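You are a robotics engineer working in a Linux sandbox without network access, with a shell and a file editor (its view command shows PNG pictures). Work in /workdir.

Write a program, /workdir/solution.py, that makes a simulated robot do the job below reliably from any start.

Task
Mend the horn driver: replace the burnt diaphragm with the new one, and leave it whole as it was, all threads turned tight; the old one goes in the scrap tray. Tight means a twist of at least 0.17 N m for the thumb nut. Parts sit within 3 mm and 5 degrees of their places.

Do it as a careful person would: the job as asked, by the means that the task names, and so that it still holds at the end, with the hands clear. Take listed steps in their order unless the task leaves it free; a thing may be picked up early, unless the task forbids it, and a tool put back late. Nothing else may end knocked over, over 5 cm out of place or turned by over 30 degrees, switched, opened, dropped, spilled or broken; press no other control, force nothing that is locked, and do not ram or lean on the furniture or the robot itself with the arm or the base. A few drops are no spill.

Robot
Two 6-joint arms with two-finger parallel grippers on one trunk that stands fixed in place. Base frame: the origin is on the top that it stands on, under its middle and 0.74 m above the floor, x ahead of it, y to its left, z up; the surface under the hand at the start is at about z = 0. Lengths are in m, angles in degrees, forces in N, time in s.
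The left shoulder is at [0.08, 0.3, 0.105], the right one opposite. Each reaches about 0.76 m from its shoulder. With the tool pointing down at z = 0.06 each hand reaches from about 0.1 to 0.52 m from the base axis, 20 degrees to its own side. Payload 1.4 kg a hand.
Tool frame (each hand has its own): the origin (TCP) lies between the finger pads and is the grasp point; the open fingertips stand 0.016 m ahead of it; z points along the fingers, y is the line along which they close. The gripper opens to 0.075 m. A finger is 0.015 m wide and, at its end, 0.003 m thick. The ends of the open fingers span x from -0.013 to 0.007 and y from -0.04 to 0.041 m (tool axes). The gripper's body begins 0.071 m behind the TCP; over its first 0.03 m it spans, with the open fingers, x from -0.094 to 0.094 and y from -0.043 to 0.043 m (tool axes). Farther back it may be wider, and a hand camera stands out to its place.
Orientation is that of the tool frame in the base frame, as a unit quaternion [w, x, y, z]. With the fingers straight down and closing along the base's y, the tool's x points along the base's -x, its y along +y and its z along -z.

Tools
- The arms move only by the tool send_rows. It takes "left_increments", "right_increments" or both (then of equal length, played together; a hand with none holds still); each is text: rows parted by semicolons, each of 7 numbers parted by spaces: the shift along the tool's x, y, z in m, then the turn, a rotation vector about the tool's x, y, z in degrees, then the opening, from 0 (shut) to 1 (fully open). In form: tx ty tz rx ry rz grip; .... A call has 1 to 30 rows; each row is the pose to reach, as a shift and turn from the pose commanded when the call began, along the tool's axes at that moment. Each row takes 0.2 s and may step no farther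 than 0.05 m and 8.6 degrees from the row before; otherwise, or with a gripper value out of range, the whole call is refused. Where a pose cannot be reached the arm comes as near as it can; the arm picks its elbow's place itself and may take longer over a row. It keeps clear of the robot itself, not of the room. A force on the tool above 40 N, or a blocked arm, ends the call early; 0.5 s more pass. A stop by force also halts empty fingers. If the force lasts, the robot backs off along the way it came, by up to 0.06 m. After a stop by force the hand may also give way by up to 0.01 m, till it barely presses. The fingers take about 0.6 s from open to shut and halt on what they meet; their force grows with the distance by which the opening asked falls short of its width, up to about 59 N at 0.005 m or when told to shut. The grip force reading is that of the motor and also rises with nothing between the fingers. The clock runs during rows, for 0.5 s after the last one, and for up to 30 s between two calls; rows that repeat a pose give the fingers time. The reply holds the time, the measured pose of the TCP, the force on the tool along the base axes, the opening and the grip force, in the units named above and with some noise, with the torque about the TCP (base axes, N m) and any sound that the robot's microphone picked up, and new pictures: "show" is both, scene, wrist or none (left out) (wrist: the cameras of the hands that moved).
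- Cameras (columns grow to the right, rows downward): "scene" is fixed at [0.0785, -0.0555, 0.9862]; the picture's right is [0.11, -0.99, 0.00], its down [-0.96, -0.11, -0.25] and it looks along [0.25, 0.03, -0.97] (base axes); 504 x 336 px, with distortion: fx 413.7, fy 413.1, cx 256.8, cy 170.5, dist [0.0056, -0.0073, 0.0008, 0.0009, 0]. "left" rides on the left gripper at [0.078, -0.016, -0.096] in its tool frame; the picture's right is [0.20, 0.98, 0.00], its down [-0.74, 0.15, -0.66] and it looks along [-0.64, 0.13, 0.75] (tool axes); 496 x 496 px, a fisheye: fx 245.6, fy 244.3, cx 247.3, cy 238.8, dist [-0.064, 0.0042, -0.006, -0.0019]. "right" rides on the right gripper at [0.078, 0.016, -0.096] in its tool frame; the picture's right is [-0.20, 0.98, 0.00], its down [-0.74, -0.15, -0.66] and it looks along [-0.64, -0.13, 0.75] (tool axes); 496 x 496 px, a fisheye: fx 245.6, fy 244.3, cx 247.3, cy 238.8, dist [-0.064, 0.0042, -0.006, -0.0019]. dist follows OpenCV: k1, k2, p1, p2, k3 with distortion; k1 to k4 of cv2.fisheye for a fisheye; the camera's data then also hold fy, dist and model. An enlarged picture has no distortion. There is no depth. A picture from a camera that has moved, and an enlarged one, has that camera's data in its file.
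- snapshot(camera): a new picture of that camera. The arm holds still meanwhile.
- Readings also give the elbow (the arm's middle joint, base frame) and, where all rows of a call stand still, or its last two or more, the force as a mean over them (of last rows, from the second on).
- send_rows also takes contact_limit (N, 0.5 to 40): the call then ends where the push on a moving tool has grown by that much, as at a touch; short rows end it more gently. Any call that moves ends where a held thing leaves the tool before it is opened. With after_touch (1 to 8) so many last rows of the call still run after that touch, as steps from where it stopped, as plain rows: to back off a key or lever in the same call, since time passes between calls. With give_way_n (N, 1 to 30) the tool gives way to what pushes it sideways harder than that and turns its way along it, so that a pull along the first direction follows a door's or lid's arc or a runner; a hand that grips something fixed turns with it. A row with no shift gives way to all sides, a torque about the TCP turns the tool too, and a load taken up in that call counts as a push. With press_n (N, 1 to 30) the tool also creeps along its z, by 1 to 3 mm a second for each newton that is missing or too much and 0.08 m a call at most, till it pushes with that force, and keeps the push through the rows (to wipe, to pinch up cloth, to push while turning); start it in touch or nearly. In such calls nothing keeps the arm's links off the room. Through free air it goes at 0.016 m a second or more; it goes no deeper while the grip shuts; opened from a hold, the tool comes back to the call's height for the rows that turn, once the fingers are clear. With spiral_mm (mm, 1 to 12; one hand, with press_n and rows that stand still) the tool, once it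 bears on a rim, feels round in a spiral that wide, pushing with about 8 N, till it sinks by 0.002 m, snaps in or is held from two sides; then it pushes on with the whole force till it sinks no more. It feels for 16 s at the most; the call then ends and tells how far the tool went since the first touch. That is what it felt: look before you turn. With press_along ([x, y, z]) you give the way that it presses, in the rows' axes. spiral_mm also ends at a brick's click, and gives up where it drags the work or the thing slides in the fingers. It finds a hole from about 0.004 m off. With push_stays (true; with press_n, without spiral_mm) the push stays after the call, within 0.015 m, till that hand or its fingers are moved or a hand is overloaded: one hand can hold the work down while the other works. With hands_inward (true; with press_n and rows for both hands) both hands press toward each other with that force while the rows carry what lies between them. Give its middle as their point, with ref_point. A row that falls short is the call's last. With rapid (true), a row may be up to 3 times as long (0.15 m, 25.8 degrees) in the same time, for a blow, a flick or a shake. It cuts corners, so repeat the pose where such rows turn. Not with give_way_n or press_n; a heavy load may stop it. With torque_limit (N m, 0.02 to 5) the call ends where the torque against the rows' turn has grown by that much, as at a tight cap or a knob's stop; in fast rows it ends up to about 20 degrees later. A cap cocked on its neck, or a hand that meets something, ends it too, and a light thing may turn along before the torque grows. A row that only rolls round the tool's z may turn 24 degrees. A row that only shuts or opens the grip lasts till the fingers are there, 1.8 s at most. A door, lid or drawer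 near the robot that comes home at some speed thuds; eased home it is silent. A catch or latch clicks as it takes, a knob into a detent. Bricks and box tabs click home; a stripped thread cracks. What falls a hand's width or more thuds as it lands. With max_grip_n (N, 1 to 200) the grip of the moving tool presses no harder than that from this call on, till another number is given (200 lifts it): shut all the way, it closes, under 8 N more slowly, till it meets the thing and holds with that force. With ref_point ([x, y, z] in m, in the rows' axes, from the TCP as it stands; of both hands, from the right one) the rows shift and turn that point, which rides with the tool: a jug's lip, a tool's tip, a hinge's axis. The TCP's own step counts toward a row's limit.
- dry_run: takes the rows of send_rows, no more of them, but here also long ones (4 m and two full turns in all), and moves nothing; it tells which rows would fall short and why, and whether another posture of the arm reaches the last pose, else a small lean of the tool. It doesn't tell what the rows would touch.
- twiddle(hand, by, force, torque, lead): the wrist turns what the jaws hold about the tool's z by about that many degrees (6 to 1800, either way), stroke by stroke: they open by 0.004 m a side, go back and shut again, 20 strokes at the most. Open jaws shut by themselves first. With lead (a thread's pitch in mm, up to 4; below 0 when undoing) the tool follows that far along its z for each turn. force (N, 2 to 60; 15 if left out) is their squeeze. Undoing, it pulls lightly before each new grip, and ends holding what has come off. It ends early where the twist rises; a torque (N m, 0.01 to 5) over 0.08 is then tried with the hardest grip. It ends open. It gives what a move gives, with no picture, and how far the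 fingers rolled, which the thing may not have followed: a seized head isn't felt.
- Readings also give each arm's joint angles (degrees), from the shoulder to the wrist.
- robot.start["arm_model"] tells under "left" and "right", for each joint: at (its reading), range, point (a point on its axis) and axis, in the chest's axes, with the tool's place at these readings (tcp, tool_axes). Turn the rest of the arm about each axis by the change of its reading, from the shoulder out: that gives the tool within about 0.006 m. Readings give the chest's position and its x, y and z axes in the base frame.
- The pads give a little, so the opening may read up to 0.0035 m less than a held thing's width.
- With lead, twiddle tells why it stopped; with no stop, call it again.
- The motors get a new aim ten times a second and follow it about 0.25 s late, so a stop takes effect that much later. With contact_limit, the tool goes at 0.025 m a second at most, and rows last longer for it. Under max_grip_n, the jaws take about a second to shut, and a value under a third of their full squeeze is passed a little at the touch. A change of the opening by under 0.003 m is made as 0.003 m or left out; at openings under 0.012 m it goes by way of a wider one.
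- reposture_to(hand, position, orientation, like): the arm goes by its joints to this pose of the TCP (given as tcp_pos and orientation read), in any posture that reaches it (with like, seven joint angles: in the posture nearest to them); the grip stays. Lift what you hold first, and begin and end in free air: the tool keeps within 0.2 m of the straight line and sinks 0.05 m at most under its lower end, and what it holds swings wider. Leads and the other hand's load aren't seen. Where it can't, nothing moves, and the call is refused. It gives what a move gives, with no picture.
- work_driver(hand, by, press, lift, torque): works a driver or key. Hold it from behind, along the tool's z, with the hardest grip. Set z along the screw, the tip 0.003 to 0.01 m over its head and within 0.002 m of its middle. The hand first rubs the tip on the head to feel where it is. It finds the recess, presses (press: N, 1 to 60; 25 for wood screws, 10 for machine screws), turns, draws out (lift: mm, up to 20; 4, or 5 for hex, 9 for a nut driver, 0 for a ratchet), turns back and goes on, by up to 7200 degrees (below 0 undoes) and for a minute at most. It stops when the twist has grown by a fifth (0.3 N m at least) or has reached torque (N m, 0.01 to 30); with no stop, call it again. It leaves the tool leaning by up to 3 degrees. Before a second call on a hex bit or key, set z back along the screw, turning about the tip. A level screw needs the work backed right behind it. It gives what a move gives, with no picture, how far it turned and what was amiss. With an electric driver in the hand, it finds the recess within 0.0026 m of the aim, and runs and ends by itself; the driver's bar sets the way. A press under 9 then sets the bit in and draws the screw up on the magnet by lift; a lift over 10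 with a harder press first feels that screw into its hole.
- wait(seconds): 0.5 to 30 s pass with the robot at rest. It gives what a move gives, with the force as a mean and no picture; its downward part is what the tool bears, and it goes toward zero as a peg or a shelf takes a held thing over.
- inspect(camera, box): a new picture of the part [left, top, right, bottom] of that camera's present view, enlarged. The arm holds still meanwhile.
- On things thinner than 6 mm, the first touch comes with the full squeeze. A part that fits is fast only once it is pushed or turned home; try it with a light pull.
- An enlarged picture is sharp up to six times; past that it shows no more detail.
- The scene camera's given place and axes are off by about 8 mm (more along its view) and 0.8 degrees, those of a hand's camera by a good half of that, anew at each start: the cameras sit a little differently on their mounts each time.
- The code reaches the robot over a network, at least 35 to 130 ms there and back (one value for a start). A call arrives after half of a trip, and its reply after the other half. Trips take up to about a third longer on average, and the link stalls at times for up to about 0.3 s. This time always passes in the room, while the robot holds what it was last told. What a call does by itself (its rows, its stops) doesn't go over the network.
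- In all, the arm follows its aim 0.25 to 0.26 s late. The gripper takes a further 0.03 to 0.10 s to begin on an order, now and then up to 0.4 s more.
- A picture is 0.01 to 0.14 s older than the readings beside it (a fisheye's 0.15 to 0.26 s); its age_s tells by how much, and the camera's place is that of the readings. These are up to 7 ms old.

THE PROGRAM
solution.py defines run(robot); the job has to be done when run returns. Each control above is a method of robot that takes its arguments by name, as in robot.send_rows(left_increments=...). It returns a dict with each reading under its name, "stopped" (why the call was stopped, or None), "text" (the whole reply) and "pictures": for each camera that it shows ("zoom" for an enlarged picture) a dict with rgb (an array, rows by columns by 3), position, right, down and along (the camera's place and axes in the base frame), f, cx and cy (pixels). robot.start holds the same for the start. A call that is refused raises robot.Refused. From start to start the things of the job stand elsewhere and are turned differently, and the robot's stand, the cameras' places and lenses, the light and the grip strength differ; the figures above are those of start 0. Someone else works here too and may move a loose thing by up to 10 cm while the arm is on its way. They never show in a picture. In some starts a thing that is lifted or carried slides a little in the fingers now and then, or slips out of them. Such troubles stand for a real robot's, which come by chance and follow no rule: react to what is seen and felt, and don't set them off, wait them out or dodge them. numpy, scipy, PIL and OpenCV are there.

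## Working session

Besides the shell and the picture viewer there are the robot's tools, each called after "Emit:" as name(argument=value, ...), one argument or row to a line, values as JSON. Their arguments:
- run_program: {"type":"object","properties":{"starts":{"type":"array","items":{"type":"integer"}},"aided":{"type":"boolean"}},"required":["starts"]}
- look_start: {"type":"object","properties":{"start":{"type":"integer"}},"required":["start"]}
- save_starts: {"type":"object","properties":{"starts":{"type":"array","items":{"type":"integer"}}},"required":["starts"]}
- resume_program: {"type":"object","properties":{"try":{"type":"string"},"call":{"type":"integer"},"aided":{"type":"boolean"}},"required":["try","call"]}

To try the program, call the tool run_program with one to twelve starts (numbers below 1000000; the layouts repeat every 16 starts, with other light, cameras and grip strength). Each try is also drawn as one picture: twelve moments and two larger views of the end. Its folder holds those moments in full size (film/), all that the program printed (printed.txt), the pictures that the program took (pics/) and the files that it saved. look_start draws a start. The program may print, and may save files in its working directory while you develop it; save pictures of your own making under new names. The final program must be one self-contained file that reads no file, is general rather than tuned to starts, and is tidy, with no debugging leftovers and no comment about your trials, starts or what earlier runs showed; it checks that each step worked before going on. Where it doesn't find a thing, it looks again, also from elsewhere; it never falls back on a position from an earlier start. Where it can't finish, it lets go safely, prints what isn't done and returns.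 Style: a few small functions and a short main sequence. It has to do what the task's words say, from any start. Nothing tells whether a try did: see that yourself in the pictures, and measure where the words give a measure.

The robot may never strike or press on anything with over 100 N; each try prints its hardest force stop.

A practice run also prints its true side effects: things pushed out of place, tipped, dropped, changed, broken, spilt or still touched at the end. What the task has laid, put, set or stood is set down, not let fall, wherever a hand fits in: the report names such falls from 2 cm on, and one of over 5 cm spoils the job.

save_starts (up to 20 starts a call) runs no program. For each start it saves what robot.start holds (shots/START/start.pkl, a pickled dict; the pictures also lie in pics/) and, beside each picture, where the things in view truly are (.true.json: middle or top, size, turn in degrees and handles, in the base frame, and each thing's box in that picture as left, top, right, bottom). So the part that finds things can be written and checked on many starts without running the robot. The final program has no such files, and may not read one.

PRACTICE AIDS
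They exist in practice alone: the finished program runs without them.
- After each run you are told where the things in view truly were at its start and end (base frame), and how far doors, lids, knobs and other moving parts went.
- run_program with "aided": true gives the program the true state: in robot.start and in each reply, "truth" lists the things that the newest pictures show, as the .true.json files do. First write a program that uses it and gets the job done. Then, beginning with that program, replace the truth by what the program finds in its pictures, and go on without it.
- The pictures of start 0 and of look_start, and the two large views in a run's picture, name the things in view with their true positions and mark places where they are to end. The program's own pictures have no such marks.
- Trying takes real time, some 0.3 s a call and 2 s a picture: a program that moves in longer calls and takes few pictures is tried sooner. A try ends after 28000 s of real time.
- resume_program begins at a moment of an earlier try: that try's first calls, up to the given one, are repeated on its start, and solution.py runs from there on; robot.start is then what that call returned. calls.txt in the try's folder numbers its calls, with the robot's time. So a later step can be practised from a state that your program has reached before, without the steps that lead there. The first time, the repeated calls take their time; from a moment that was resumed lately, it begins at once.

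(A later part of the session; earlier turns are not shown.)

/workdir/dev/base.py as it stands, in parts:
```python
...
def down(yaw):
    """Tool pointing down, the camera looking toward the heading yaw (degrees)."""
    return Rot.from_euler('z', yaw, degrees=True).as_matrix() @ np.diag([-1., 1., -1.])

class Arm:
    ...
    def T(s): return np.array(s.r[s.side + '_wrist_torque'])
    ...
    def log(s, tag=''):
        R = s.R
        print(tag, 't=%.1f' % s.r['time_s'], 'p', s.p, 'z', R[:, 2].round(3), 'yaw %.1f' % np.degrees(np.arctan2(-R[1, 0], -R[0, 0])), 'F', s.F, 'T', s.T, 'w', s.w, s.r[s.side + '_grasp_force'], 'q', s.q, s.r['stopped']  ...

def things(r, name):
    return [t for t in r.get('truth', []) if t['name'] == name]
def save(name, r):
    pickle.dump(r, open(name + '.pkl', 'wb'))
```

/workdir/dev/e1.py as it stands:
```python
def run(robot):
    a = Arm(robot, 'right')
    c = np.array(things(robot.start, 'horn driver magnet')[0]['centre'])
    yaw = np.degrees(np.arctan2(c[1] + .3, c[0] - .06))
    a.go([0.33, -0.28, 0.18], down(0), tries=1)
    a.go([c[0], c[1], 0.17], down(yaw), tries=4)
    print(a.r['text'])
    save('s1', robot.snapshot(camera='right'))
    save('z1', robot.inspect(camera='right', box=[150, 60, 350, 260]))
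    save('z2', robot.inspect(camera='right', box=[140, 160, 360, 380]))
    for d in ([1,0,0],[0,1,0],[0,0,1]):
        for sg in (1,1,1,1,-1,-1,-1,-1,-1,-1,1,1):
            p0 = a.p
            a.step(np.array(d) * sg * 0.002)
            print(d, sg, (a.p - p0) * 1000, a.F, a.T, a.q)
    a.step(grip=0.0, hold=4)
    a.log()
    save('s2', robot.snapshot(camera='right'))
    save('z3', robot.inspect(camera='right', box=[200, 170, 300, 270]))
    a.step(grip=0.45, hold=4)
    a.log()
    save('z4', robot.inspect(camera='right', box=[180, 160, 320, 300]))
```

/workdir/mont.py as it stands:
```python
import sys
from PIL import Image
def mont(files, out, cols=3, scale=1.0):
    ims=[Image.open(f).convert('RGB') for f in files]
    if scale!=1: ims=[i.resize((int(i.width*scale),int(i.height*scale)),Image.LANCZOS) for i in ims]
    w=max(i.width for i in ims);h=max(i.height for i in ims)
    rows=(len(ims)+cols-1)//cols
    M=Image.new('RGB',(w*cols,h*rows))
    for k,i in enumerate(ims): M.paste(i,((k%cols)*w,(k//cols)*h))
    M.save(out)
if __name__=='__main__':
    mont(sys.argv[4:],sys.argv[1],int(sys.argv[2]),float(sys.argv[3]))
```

```bash
cd /workdir; cat runs/003_start0/printed.txt | head -42 | cut -c1-260; ls runs/003_start0 runs/003_start0/pics; python3 mont.py v/a.png 3 1 runs/003_start0/pics/0[1-9]*.png runs/003_start0/pics/00[1-9]*.png
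```

```text
go t=1.2 p [ 0.34   -0.2819  0.1727] z [ 0.006  0.004 -1.   ] yaw 0.2 F [ 0.6 -1.3  0.7] T [-0.01 -0.02  0.  ] w 0.075 0.0 q [ 3.1 12.2  0.  80.2 87.3 89.8  2.9] 
go t=2.5 p [ 0.3201 -0.1791  0.1722] z [ 0.001  0.006 -1.   ] yaw 19.2 F [-0.7 -0.6  0.4] T [0.   0.   0.01] w 0.075 0.1 q [24.  13.7  0.  78.4 87.7 89.7  4.9] 
go t=3.5 p [ 0.3163 -0.1428  0.1692] z [ 0.006  0.008 -1.   ] yaw 25.2 F [-1.6 -0.4 -1.2] T [-0.03  0.02 -0.05] w 0.075 0.1 q [30.6 16.6  0.  75.2 87.6 89.8  5.4] 
go t=4.2 p [ 0.3141 -0.1247  0.1688] z [ 0.015  0.012 -1.   ] yaw 28.4 F [0.2 0.5 1. ] T [0.01 0.01 0.01] w 0.075 0.1 q [33.7 18.   0.  73.5 87.5 89.9  5.4] 
go t=5.0 p [ 0.312  -0.1082  0.1666] z [ 0.014  0.01  -1.   ] yaw 31.4 F [-0.6  0.4 -1. ] T [ 0.    0.01 -0.01] w 0.075 0.1 q [36.5 19.9  0.  71.4 87.7 90.   5.1] 
time_s: 5.0
left_tcp_pos: [0.3983, 0.2953, 0.1052]
left_orientation: [-0.005, 0.0, 1.0, -0.004]
left_wrist_force: [-0.6, -0.1, 0.1]
left_wrist_torque: [-0.01, 0.0, -0.06]
left_grip_width: 0.075
left_grasp_force: 0.0
left_joint angles: [0.5, 25.2, 0.0, 78.3, 77.1, 89.5, 0.5]
left_elbow: [0.1921, 0.2991, 0.3439]
right_tcp_pos: [0.312, -0.1082, 0.1666]
right_orientation: [0.008, -0.271, 0.963, 0.003]
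right_wrist_force: [-0.6, 0.4, -1.0]
right_wrist_torque: [0.0, 0.01, -0.01]
right_grip_width: 0.075
right_grasp_force: 0.1
right_joint angles: [36.5, 19.9, 0.0, 71.4, 87.7, 90.0, 5.1]
right_elbow: [0.1481, -0.234, 0.3531]
right hand out of reach, approached as far as the arm can: row 1 (row 1: joint 4 at its end (1 is at the shoulder); short by 0.009 m and 2.0 degrees)
right joints allow a turn about the tool's z of: [110.0, -130.0]
chest position: [-0.0, -0.0001, 0.1049]
chest axes: [[1.0, 0.0, 0.0], [0.0, 1.0, 0.0], [0.0, 0.0, 1.0]]
[1, 0, 0] 1 [ 0.7  0.7 -0.3] [-1.9 -0.6 -0.7] [-0.04  0.   -0.02] [36.6 20.2  0.  71.1 87.7 90.   5.1]
[1, 0, 0] 1 [ 2.8  1.  -0.6] [-2.5 -0.9 -0.7] [0. 0. 0.] [36.5 20.8  0.  70.4 87.7 90.   5. ]
[1, 0, 0] 1 [ 1.4  0.  -0.3] [-1.5  0.2 -0.9] [0.04 0.   0.  ] [36.3 21.   0.  70.1 87.8 90.   4.7]
[1, 0, 0] 1 [ 1.5 -0.8  0. ] [-1.2 -0.3 -0.4] [ 0.01  0.   -0.04] [36.1 21.2  0.  70.  87.7 90.   4.6]
[1, 0, 0] -1 [-0.4  0.3  0. ] [-0.4  0.9 -0.5] [0.02 0.   0.02] [36.2 21.1  0.  70.  87.7 90.   4.6]
[1, 0, 0] -1 [-0.3  0.7 -0.3] [ 0.5 -0.1 -0.3] [-0.01 -0.02  0.02] [36.3 21.1  0.  70.  87.7 90.   4.6]
[1, 0, 0] -1 [-2.4 -1.1 -1.7] [ 1.5  1.1 -0.4] [0.   0.01 0.01] [36.4 20.9  0.  70.8 87.6 90.   4.6]
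[1, 0, 0] -1 [-0.7  0.3  0.2] [ 1.9 -0.2  0.5] [-0.03  0.03  0.  ] [36.5 20.9  0.  70.9 87.6 90.   4.7]
[1, 0, 0] -1 [-2.8  0.3 -0.1] [1.5 0.7 0.9] [-0.03  0.01  0.01] [36.8 20.4  0.  71.5 87.5 90.   5. ]
[1, 0, 0] -1 [-1.4 -0.2 -0.3] [1.  0.8 0.3] [0.01 0.02 0.02] [36.9 20.2  0.  71.9 87.5 90.   5.2]
[1, 0, 0] 1 [0.1 0.  0. ] [ 0.4 -0.1  1.1] [-0.02 -0.02  0.04] [36.9 20.2  0.  71.8 87.5 90.   5.2]
[1, 0, 0] 1 [ 0.3 -0.2  0.1] [ 0.5  0.2 -1. ] [0.   0.04 0.01] [36.8 20.3  0.  71.8 87.5 90.   5.2]
[0, 1, 0] 1 [1.9 1.9 2.2] [ 0.  -1.8 -0.2] [0.   0.04 0.01] [36.9 20.3  0.  71.  87.5 90.   5.2]
[0, 1, 0] 1 [-0.3  0.9  0. ] [-1.3 -1.1 -0.6] [-0.01  0.06  0.03] [37.  20.4  0.  71.  87.6 90.   5.4]
[0, 1, 0] 1 [-0.7  1.9  0. ] [-0.6 -0.3 -2.1] [-0.01 -0.03  0.03] [37.3 20.5  0.  70.8 87.6 90.   5.6]
[0, 1, 0] 1 [ 0.8  2.1 -0.2] [-0.8 -0.8 -0.9] [0.01 0.01 0.  ] [37.5 20.9  0.  70.3 87.6 90.   5.8]
runs/003_start0:
calls.txt
film
film.png
pics
printed.txt
s1.pkl
s2.pkl
solution.py
z1.pkl
z2.pkl
z3.pkl
z4.pkl

runs/003_start0/pics:
000_left.json
000_left.png
000_right.json
000_right.png
000_scene.json
000_scene.png
007_right.json
007_right.png
008_zoom.json
008_zoom.png
009_zoom.json
009_zoom.png
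053_right.json
053_right.png
054_zoom.json
054_zoom.png
056_zoom.json
056_zoom.png
```

View /workdir/v/a.png

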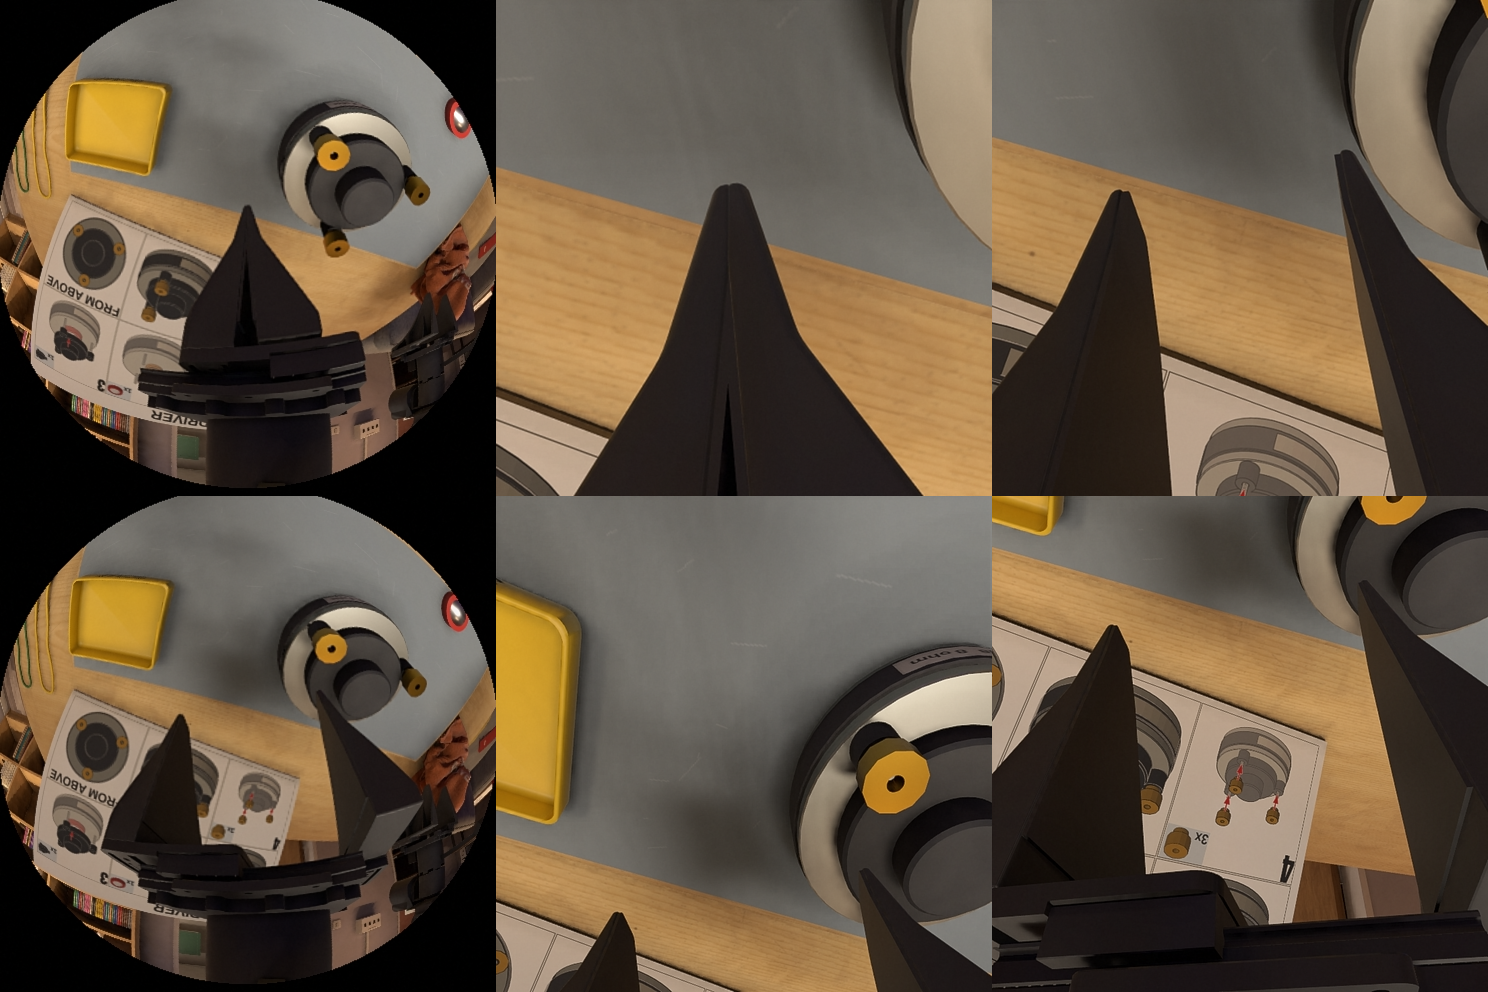

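```bash
cd /workdir; cat > dev/kin.py <<'EOF'

class Kin:
    """Kinematics of one arm, from the robot's own arm model."""
    def __init__(s, start, side):
        m = start['arm_model'][side]
        use = [0, 1, 3, 4, 5, 6]
        chest = np.array(start['chest position'])
        s.use = use
        s.at = np.array(m['at'])[use]
        s.lo, s.hi = np.array(m['range'])[use].T
        s.point = np.array(m['point'])[use] + chest
        s.axis = np.array(m['axis'])[use]
        s.axis /= np.linalg.norm(s.axis, axis=1)[:, None]
        s.tcp = np.array(m['tcp']) + chest
        s.R0 = Rot.from_matrix(np.array(m['tool_axes']).T).as_matrix()
    def fk(s, q):
        R, t = np.eye(3), np.zeros(3)
        pts, axes = [], []
        for a, c, d in zip(s.axis, s.point, np.radians(q - s.at)):
            pts.append(R @ c + t); axes.append(R @ a)
            Q = cv2.Rodrigues(a * d)[0]
            t = t + R @ (c - Q @ c)
            R = R @ Q
        p = R @ s.tcp + t
        axes = np.array(axes)
        J = np.vstack([np.cross(axes, p - np.array(pts)).T, axes.T])
        return p, R @ s.R0, J
    def ik(s, p, R, q=None):
        if q is None:
            az = np.degrees(np.arctan2(*(p - s.point[0])[1::-1]))
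            yaw = np.degrees(np.arctan2(-R[1, 0], -R[0, 0]))
            q = np.array([az * np.sign(s.axis[0, 2]), 25, 80, 75, 90, ((yaw - az + 180) % 360 - 180) * np.sign(s.axis[5, 2])])
        for _ in range(30):
            p0, R0, J = s.fk(q)
            e = np.r_[p - p0, cv2.Rodrigues(R @ R0.T)[0].ravel()]
            if np.abs(e).max() < 1e-5:
                return q
            d = np.degrees(np.linalg.solve(J.T @ J + 1e-6 * np.eye(6), J.T @ e))
            q = q + d * min(1, 20 / np.abs(d).max())
        return None
    def margin(s, p, R):
        q = s.ik(p, R)
        return -99. if q is None else min((q - s.lo).min(), (s.hi - q).min())
EOF
cat > t1.py <<'EOF'
exec(open('dev/base.py').read()); exec(open('dev/kin.py').read())
import json
st=pickle.load(open('shots/0/start.pkl','rb'))
k=Kin(st,'right')
print(k.fk(np.array([36.5,19.9,71.4,87.7,90,5.1]))[:2])
for z in (0.03,0.07,0.10,0.12,0.14,0.16):
    print('z',z)
    for rel in (0,30,60,80,100,112):
        rs=[r for r in np.arange(0.05,0.56,0.005) if k.margin(np.array([0.06+r,-0.3,z]),down(rel))>0.5]
        print('   rel',rel,(round(min(rs),3),round(max(rs),3)) if rs else None,end='')
    print()
d=[]
for s in range(16):
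    th=json.load(open(f'shots/{s}/pics/000_scene.true.json'))['things']
    c=[np.array(t['centre']) for t in th if t['name']=='horn driver magnet'][0]
    ns=[np.array(t['centre']) for t in th if t['name']=='thumb nut']
    d+=[np.linalg.norm((n-c)[:2]) for n in ns]
    nd=[np.array(t['centre']) for t in th if t['name']=='new diaphragm'][0]
    print(s,[(round(np.hypot(n[0]-.06,n[1]+.3),3),round(np.hypot(n[0]-.06,n[1]-.3),3)) for n in [c]+ns+[nd]].__repr__().replace('np.float64',''), [t['tilt'] for t in th if t['name']=='new diaphragm'])
print(np.mean(d),np.std(d))
EOF
python3 t1.py
```

```text
(array([ 0.3122, -0.1087,  0.1665]), array([[-0.8534, -0.521 ,  0.0141],
       [-0.5209,  0.8535,  0.0104],
       [-0.0174,  0.0016, -0.9998]]))
z 0.03
   rel 0 (np.float64(0.05), np.float64(0.46))   rel 30 (np.float64(0.05), np.float64(0.465))   rel 60 (np.float64(0.05), np.float64(0.48))   rel 80 (np.float64(0.05), np.float64(0.49))   rel 100 (np.float64(0.05), np.float64(0.51))   rel 112 (np.float64(0.05), np.float64(0.515))
z 0.07
   rel 0 (np.float64(0.05), np.float64(0.435))   rel 30 (np.float64(0.05), np.float64(0.44))   rel 60 (np.float64(0.05), np.float64(0.455))   rel 80 (np.float64(0.05), np.float64(0.47))   rel 100 (np.float64(0.05), np.float64(0.485))   rel 112 (np.float64(0.055), np.float64(0.49))
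z 0.1
   rel 0 (np.float64(0.05), np.float64(0.41))   rel 30 (np.float64(0.05), np.float64(0.415))   rel 60 (np.float64(0.05), np.float64(0.43))   rel 80 (np.float64(0.06), np.float64(0.44))   rel 100 (np.float64(0.08), np.float64(0.46))   rel 112 (np.float64(0.09), np.float64(0.465))
z 0.12
   rel 0 (np.float64(0.06), np.float64(0.385))   rel 30 (np.float64(0.065), np.float64(0.39))   rel 60 (np.float64(0.075), np.float64(0.405))   rel 80 (np.float64(0.09), np.float64(0.42))   rel 100 (np.float64(0.105), np.float64(0.435))   rel 112 (np.float64(0.115), np.float64(0.445))
z 0.14
   rel 0 (np.float64(0.09), np.float64(0.355))   rel 30 (np.float64(0.095), np.float64(0.36))   rel 60 (np.float64(0.105), np.float64(0.375))   rel 80 (np.float64(0.12), np.float64(0.39))   rel 100 (np.float64(0.135), np.float64(0.405))   rel 112 (np.float64(0.145), np.float64(0.415))
z 0.16
   rel 0 (np.float64(0.13), np.float64(0.315))   rel 30 (np.float64(0.135), np.float64(0.32))   rel 60 (np.float64(0.15), np.float64(0.335))   rel 80 (np.float64(0.16), np.float64(0.35))   rel 100 (np.float64(0.175), np.float64(0.365))   rel 112 (np.float64(0.185), np.float64(0.375))
0 [((0.387), (0.381)), ((0.429), (0.417)), ((0.408), (0.323)), ((0.332), (0.41)), ((0.437), (0.193))] [0]
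1 [((0.375), (0.389)), ((0.384), (0.445)), ((0.425), (0.349)), ((0.324), (0.38)), ((0.447), (0.169))] [0]
2 [((0.308), (0.41)), ((0.334), (0.454)), ((0.347), (0.355)), ((0.25), (0.429)), ((0.435), (0.199))] [0]
3 [((0.36), (0.445)), ((0.389), (0.495)), ((0.394), (0.394)), ((0.301), (0.451)), ((0.449), (0.16))] [18]
4 [((0.286), (0.391)), ((0.318), (0.42)), ((0.321), (0.332)), ((0.229), (0.424)), ((0.403), (0.204))] [17]
5 [((0.298), (0.391)), ((0.342), (0.409)), ((0.319), (0.335)), ((0.243), (0.433)), ((0.389), (0.222))] [23]
6 [((0.345), (0.403)), ((0.397), (0.417)), ((0.347), (0.349)), ((0.298), (0.449)), ((0.444), (0.185))] [13]
7 [((0.393), (0.435)), ((0.437), (0.476)), ((0.412), (0.379)), ((0.337), (0.457)), ((0.364), (0.272))] [24]
8 [((0.373), (0.433)), ((0.39), (0.49)), ((0.418), (0.392)), ((0.318), (0.425)), ((0.344), (0.295))] [0]
9 [((0.431), (0.378)), ((0.457), (0.43)), ((0.468), (0.33)), ((0.374), (0.381)), ((0.238), (0.376))] [25]
10 [((0.367), (0.364)), ((0.396), (0.406)), ((0.402), (0.307)), ((0.31), (0.384)), ((0.325), (0.286))] [23]
11 [((0.363), (0.461)), ((0.405), (0.504)), ((0.385), (0.406)), ((0.307), (0.481)), ((0.423), (0.278))] [0]
12 [((0.4), (0.44)), ((0.412), (0.497)), ((0.447), (0.405)), ((0.347), (0.422)), ((0.273), (0.36))] [20]
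13 [((0.375), (0.434)), ((0.398), (0.487)), ((0.415), (0.388)), ((0.318), (0.433)), ((0.427), (0.227))] [0]
14 [((0.361), (0.426)), ((0.402), (0.464)), ((0.382), (0.369)), ((0.305), (0.451)), ((0.259), (0.384))] [0]
15 [((0.409), (0.401)), ((0.455), (0.435)), ((0.422), (0.342)), ((0.356), (0.429)), ((0.417), (0.202))] [0]
0.05799233996471547 0.0004244668226520693
```

```bash
cd /workdir; cat >> dev/kin.py <<'EOF'

def jmove(a, kin, p, R, grip=None, hold=1, **kw):
    """Joint-space move."""
    if grip is not None: a.grip = grip
    q0 = a.q[kin.use]
    q1 = kin.ik(np.asarray(p, float), R)
    p0, R0, _ = kin.fk(q0)
    n = int(max(1, np.ceil(np.abs(q1 - q0).max() / 4), np.ceil(np.linalg.norm(p - p0) / 0.02), np.ceil(np.degrees(Rot.from_matrix(R @ R0.T).magnitude()) / 6)))
    poses = [kin.fk(q0 + (q1 - q0) * k / n)[:2] for k in range(1, n + 1)]
    while poses:
        part, poses = poses[:28], poses[28:]
        rows = [[*(R0.T @ (pp - p0)), *Rot.from_matrix(R0.T @ RR).as_rotvec(degrees=True), a.grip] for pp, RR in part]
        a.rows(rows + [rows[-1]] * hold, **kw)
        p0, R0 = part[-1]
        if a.r['stopped']: break

def azim(kin, p):
    return np.degrees(np.arctan2(*(np.asarray(p) - kin.point[0])[1::-1]))

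def project(pic, X):
    X = np.atleast_2d(X) - pic['position']
    c = X @ np.array([pic['right'], pic['down'], pic['along']]).T
    f, fy = pic['f'], pic.get('fy', pic['f'])
    if pic.get('model') == 'fisheye':
        r = np.hypot(c[:, 0], c[:, 1]); th = np.arctan2(r, c[:, 2]); k = pic['dist']
        d = th * (1 + k[0] * th**2 + k[1] * th**4 + k[2] * th**6 + k[3] * th**8) / np.maximum(r, 1e-9)
        x, y = c[:, 0] * d, c[:, 1] * d
    else:
        x, y = c[:, 0] / c[:, 2], c[:, 1] / c[:, 2]
    return np.c_[pic['cx'] + f * x, pic['cy'] + fy * y]

def zoom_at(a, X, pad=8):
    pic = a.robot.snapshot(camera=a.side)['pictures'][a.side]
    uv = project(pic, X)
    lo, hi = uv.min(0) - pad, uv.max(0) + pad
    c, h = (lo + hi) / 2, (hi - lo).max() / 2
    box = [int(max(0, c[0] - h)), int(max(0, c[1] - h)), int(min(496, c[0] + h)), int(min(496, c[1] + h))]
    r = a.robot.inspect(camera=a.side, box=box)
    r['pictures'][a.side] = pic
    return r
def ring(c, r, z, n=24):
    t = np.arange(n) * 2 * np.pi / n
    return np.c_[c[0] + r * np.cos(t), c[1] + r * np.sin(t), np.full(n, z)]
EOF
cat > dev/e2.py <<'EOF'
def run(robot):
    c = np.array(things(robot.start, 'horn driver magnet')[0]['centre'])
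    n = 0
    for side in ('right', 'left'):
        a = Arm(robot, side); kin = Kin(robot.start, side)
        home = (a.p, a.R)
        sg = 1 if side == 'right' else -1
        az = azim(kin, c)
        u = np.array([np.cos(np.radians(az)), np.sin(np.radians(az)), 0])
        v = np.array([-u[1], u[0], 0])
        jmove(a, kin, a.p * [1, 1, 0] + [-0.08, 0, 0.155], down(0))
        for (du, dv, z, rel) in [(-0.10, 0, 0.16, 0), (-0.14, 0, 0.14, 0), (-0.05, 0, 0.145, 0), (-0.05, 0, 0.145, 45), (-0.02, 0, 0.145, 90), (-0.04, -0.05, 0.145, 90), (-0.05, 0, 0.145, 0), (-0.05, 0, 0.145, -45), (-0.02, 0, 0.145, -90), (-0.10, 0, 0.16, 0)]:
            p = c * [1, 1, 0] + u * du + v * dv + [0, 0, z]
            R = down(azim(kin, p) + rel)
            print(kin.margin(p, R))
            jmove(a, kin, p, R)
            a.log(side)
            r = zoom_at(a, np.r_[ring(c, .075, .03), ring(c, .075, .096)], 12)
            save('g%02d' % n, r); n += 1
            if n % 10 == 3:
                save('sc%02d' % n, robot.snapshot(camera='scene'))
        jmove(a, kin, home[0] * [1, 1, 0] + [-0.08, 0, 0.155], down(0))
EOF
cat dev/base.py dev/kin.py dev/e2.py > solution.py
```

```text
(no output)
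```

Emit:
run_program(
  starts=[0],
  aided=true,
)

```text
start 0: the program ran to its end; ended at 73 s after 66 calls; force stops 0; side effects: none; picture: runs/004_start0/film.png
truly, at the start (base frame, m): horn driver magnet middle [0.3, 0.004, 0.05], turned -85.0 degrees; new diaphragm middle [0.147, 0.128, 0.023], turned 25.0 degrees; back cover middle [0.309, 0.005, 0.078], turned -85.0 degrees; thumb nut middle [0.358, 0.009, 0.086], turned -85.0 degrees; thumb nut middle [0.267, 0.052, 0.086], turned -85.0 degrees; thumb nut middle [0.276, -0.048, 0.086], turned -85.0 degrees; scrap top [0.33, -0.245, 0.016], turned -90.0 degrees; orange band t-shirt middle [0.394, 0.395, 0.039], its own corners (two of the hem, then the upper outer ends) [[0.396, 0.325, 0.001], [0.362, 0.404, 0.002], [0.491, 0.406, 0.001], [0.324, 0.337, 0.001]], the middle of its top edge [0.452, 0.468, 0.009], 17% lying open; scrap tray middle [0.33, -0.245, 0.025], turned -90.0 degrees; yellow patch lead middle [0.391, -0.395, 0.003]; yellow patch plug middle [0.257, -0.381, 0.007], turned -101.0 degrees; green patch lead middle [0.391, -0.46, 0.003]; yellow patch plug middle [0.257, -0.409, 0.007], turned -167.0 degrees; green patch plug middle [0.257, -0.446, 0.007], turned -127.0 degrees; green patch plug middle [0.257, -0.474, 0.007], turned -100.0 degrees; horn driver leaflet middle [0.599, -0.14, 0.133], turned -101.0 degrees
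truly, at the end (base frame, m): horn driver magnet middle [0.3, 0.004, 0.05], turned -85.0 degrees; new diaphragm middle [0.147, 0.128, 0.023], turned 25.0 degrees; back cover middle [0.309, 0.005, 0.078], turned -85.0 degrees; thumb nut middle [0.358, 0.009, 0.086], turned -85.0 degrees; thumb nut middle [0.267, 0.052, 0.086], turned -85.0 degrees; thumb nut middle [0.276, -0.048, 0.086], turned -85.0 degrees; scrap top [0.33, -0.245, 0.016], turned -90.0 degrees; scrap tray middle [0.33, -0.245, 0.025], turned -90.0 degrees; orange band t-shirt middle [0.394, 0.395, 0.039], its own corners (two of the hem, then the upper outer ends) [[0.396, 0.325, 0.001], [0.362, 0.404, 0.002], [0.491, 0.406, 0.001], [0.324, 0.337, 0.001]], the middle of its top edge [0.451, 0.468, 0.009], 17% lying open; yellow patch plug middle [0.257, -0.381, 0.007], turned -101.0 degrees; yellow patch plug middle [0.257, -0.409, 0.007], turned -167.0 degrees; yellow patch lead middle [0.391, -0.395, 0.003]; green patch plug middle [0.257, -0.446, 0.007], turned -127.0 degrees; green patch lead middle [0.391, -0.46, 0.003]; green patch plug middle [0.257, -0.474, 0.007], turned -100.0 degrees; horn driver leaflet middle [0.599, -0.14, 0.133], turned -101.0 degrees
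  0.011 -1.   ] yaw 52.0 F [-1.3 -1.3 -0.7] T [-0.05  0.01  0.  ] w 0.075 0.1 q [51.4 23.7  0.  70.5 85.1 90.  -0.5] 
3.518653246534896
right t=25.0 p [ 0.2694 -0.0324  0.1422] z [-0.007 -0.01  -1.   ] yaw 6.8 F [-0.1  1.   0. ] T [-0.03 -0.01 -0.01] w 0.075 0.1 q [47.2 23.5  0.  72.3 84.9 90.  40.3] 
3.4925385315320767
right t=28.1 p [ 0.2864 -0.0121  0.144 ] z [ 0.002 -0.001 -1.   ] yaw -38.3 F [0.7 0.5 0.1] T [ 0.03 -0.02  0.02] w 0.075 0.0 q [45.  22.1  0.  73.8 84.2 90.1 83.3] 
2.904549446455249
right t=33.2 p [ 0.2393 -0.0737  0.1615] z [ 0.003  0.004 -1.   ] yaw 50.7 F [0.8 0.6 0.5] T [-0.01  0.   -0.01] w 0.075 0.0 q [51.5 13.7  0.  80.9 85.1 90.   0.8] 
3.264722752302319
left t=41.8 p [0.2324 0.0805 0.1611] z [ 0.004  0.    -1.   ] yaw -50.2 F [ 0.5  1.1 -1.8] T [-0.03 -0.01  0.04] w 0.075 0.1 q [51.7 11.7  0.  83.5 84.8 90.2  1.5] 
9.107665743928337
left t=43.5 p [0.2133 0.1123 0.1394] z [-0.001  0.007 -1.   ] yaw -51.4 F [ 0.2 -2.1  0.9] T [0.03 0.   0.  ] w 0.075 0.0 q [51.   3.4  0.  97.9 79.  90.2 -0.4] 
2.9931195729048454
left t=45.8 p [0.2712 0.0454 0.1475] z [ 0.012 -0.017 -1.   ] yaw -51.4 F [-0.1  0.7 -0.5] T [-0.02 -0.02 -0.01] w 0.075 0.1 q [50.5 22.4  0.  72.4 84.  90.  -1. ] 
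4.13840163642088
left t=48.9 p [0.2679 0.0381 0.1413] z [-0.006  0.008 -1.   ] yaw -6.3 F [0.8 0.  0.6] T [-0.03 -0.01  0.02] w 0.075 0.1 q [46.7 22.1  0.  74.5 84.  90.1 40.3] 
4.118687224558059
left t=52.0 p [0.2873 0.0218 0.1459] z [ 0.  0. -1.] yaw 39.3 F [ 0.5 -1.1  0.8] T [-0.02 -0.02 -0.04] w 0.075 0.1 q [43.8 20.4  0.  75.6 84.  90.  83. ] 
5.4415053052035205
left t=53.5 p [0.2356 0.0049 0.1458] z [-0.009  0.008 -1.   ] yaw 31.7 F [ 1.9 -0.4  0.4] T [ 0.01 -0.01  0.03] w 0.075 0.1 q [51.9 17.2  0.  80.1 83.5 89.9 83.5] 
2.9931195729048454
left t=58.6 p [0.2684 0.04   0.1477] z [ 0.016 -0.018 -1.   ] yaw -50.8 F [-1.5  2.4 -0.2] T [-0.07  0.01  0.03] w 0.075 0.1 q [51.2 22.7  0.  71.8 84.1 90.   0.4] 
4.144581826867835
left t=61.7 p [0.2704 0.0435 0.1416] z [-0.011  0.015 -1.   ] yaw -95.8 F [ 1.  -1.   0.4] T [-0.04 -0.03  0.02] w 0.075 0.1 q [ 55.5  21.8   0.   74.9  84.4  89.9 -40.4] 
4.128195386669958
left t=64.8 p [0.2857 0.0212 0.1446] z [-0.003  0.003 -1.   ] yaw -140.8 F [-0.2 -0.5 -1.2] T [-0.01 -0.01  0.01] w 0.075 0.0 q [ 58.   20.5   0.   75.9  83.9  90.  -82.9] 
3.264722752302319
left t=69.9 p [0.2382 0.0811 0.1608] z [ 0.004 -0.002 -1.   ] yaw -52.0 F [ 0.8 -0.7  0.1] T [ 0.02  0.01 -0.01] w 0.075 0.1 q [51.  12.2  0.  82.8 84.8 90.1 -1. ]
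```

```bash
cd /workdir; cat > t2.py <<'EOF'
exec(open('dev/base.py').read()); exec(open('dev/kin.py').read())
ims=[]
for n in (0,2,4,5,11,14):
    r=pickle.load(open('runs/004_start0/g%02d.pkl'%n,'rb'))
    pic=r['pictures']['zoom']; im=np.zeros((496,496,3),np.uint8); h,w=pic['rgb'].shape[:2]; im[:h,:w]=pic['rgb'][:496,:496]
    c=np.array([0.3,0.004])
    for a in (5,125,245):
        for uv in project(pic,ring(c+0.058*np.array([np.cos(np.radians(a)),np.sin(np.radians(a))]),0.0125,0.096)): cv2.circle(im,tuple(int(v) for v in uv),1,(0,255,0),-1)
    for uv in project(pic,ring(c,0.07,0.058,60)): cv2.circle(im,tuple(int(v) for v in uv),1,(255,0,0),-1)
    print({k:v for k,v in pic.items() if k!='rgb'}, pic['rgb'].shape) if n==0 else 0
    ims.append(im)
cv2.imwrite('v/a.png',np.vstack([np.hstack(ims[:3]),np.hstack(ims[3:])])[:,:,::-1])
EOF
python3 t2.py
```

```text
{'position': array([ 0.1746, -0.1283,  0.2586]), 'right': array([-0.6444,  0.7647,  0.0045]), 'down': array([0.5791, 0.4841, 0.6558]), 'along': array([ 0.4994,  0.4253, -0.7548]), 'f': 612.3, 'cx': 192.9, 'cy': 245.7, 'age_s': 0.186} (496, 496, 3)
```

View /workdir/v/a.png

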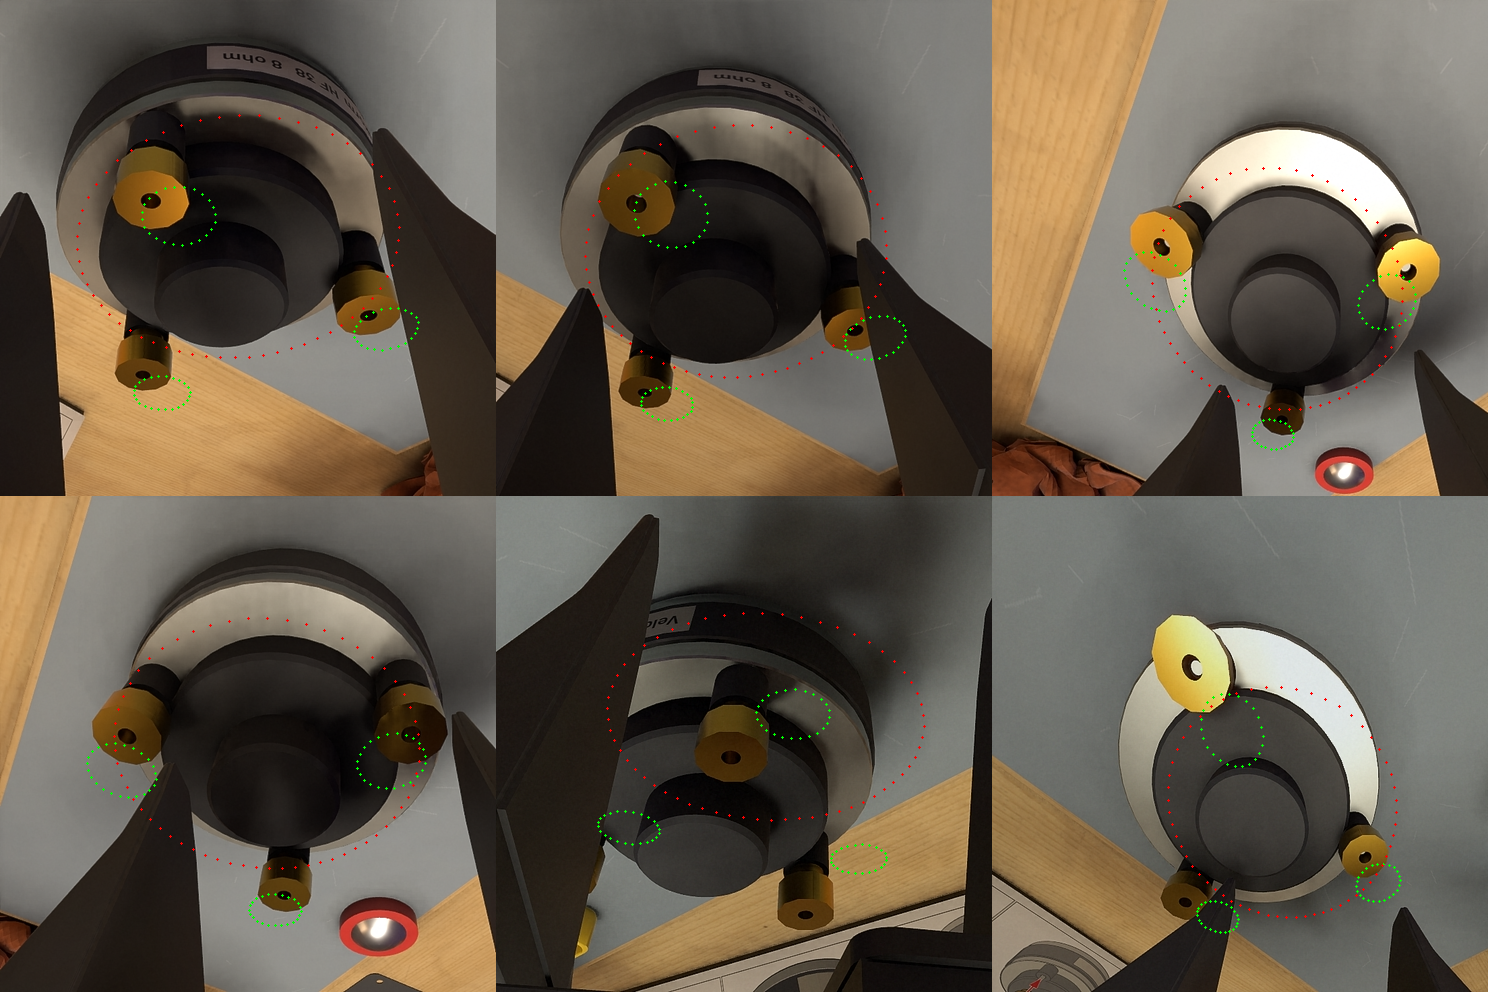

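```bash
cd /workdir; python3 mont.py v/b.png 6 0.62 $(for i in $(seq 1 12); do echo shots/$i/pics/000_right.png shots/$i/pics/000_left.png; done); python3 - <<'EOF'
import pickle,numpy as np
from scipy.spatial.transform import Rotation as Rot
np.set_printoptions(precision=4,suppress=True,linewidth=150)
for s in range(0,16,3):
    st=pickle.load(open(f'/workdir/shots/{s}/start.pkl','rb'))
    for side in ('left','right'):
        p=st['pictures'][side]; w,x,y,z=st[side+'_orientation']; R=Rot.from_quat([x,y,z,w]).as_matrix()
        print(s,side,R.T@(p['position']-st[side+'_tcp_pos']),R.T@p['along'],p['f'],p['fy'],p['cx'],p['cy'],p['dist'],p['rgb'].shape)
EOF
```

```text
0 left [ 0.078  -0.0164 -0.0958] [-0.6419  0.1352  0.7548] 245.6 244.3 247.3 238.8 [-0.064   0.0042 -0.006  -0.0019] (496, 496, 3)
0 right [ 0.0772  0.0156 -0.0972] [-0.6421 -0.1312  0.7553] 245.6 244.3 247.3 238.8 [-0.064   0.0042 -0.006  -0.0019] (496, 496, 3)
3 left [ 0.0771 -0.016  -0.0938] [-0.6425  0.1338  0.7545] 245.6 244.3 247.3 238.8 [-0.064   0.0042 -0.006  -0.0019] (496, 496, 3)
3 right [ 0.0797  0.016  -0.0974] [-0.6421 -0.1341  0.7548] 245.6 244.3 247.3 238.8 [-0.064   0.0042 -0.006  -0.0019] (496, 496, 3)
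6 left [ 0.0781 -0.0163 -0.0962] [-0.643   0.1331  0.7542] 245.6 244.3 247.3 238.8 [-0.064   0.0042 -0.006  -0.0019] (496, 496, 3)
6 right [ 0.0775  0.0172 -0.0972] [-0.6427 -0.1352  0.754 ] 245.6 244.3 247.3 238.8 [-0.064   0.0042 -0.006  -0.0019] (496, 496, 3)
9 left [ 0.078  -0.0162 -0.0958] [-0.6422  0.1321  0.755 ] 245.6 244.3 247.3 238.8 [-0.064   0.0042 -0.006  -0.0019] (496, 496, 3)
9 right [ 0.0776  0.0176 -0.097 ] [-0.6425 -0.1354  0.7544] 245.6 244.3 247.3 238.8 [-0.064   0.0042 -0.006  -0.0019] (496, 496, 3)
12 left [ 0.0776 -0.0164 -0.096 ] [-0.6433  0.1331  0.7539] 245.6 244.3 247.3 238.8 [-0.064   0.0042 -0.006  -0.0019] (496, 496, 3)
12 right [ 0.0776  0.0154 -0.0973] [-0.6442 -0.1334  0.7531] 245.6 244.3 247.3 238.8 [-0.064   0.0042 -0.006  -0.0019] (496, 496, 3)
15 left [ 0.0781 -0.0158 -0.0958] [-0.6433  0.1329  0.754 ] 245.6 244.3 247.3 238.8 [-0.064   0.0042 -0.006  -0.0019] (496, 496, 3)
15 right [ 0.0774  0.0171 -0.0973] [-0.6426 -0.1334  0.7546] 245.6 244.3 247.3 238.8 [-0.064   0.0042 -0.006  -0.0019] (496, 496, 3)
```

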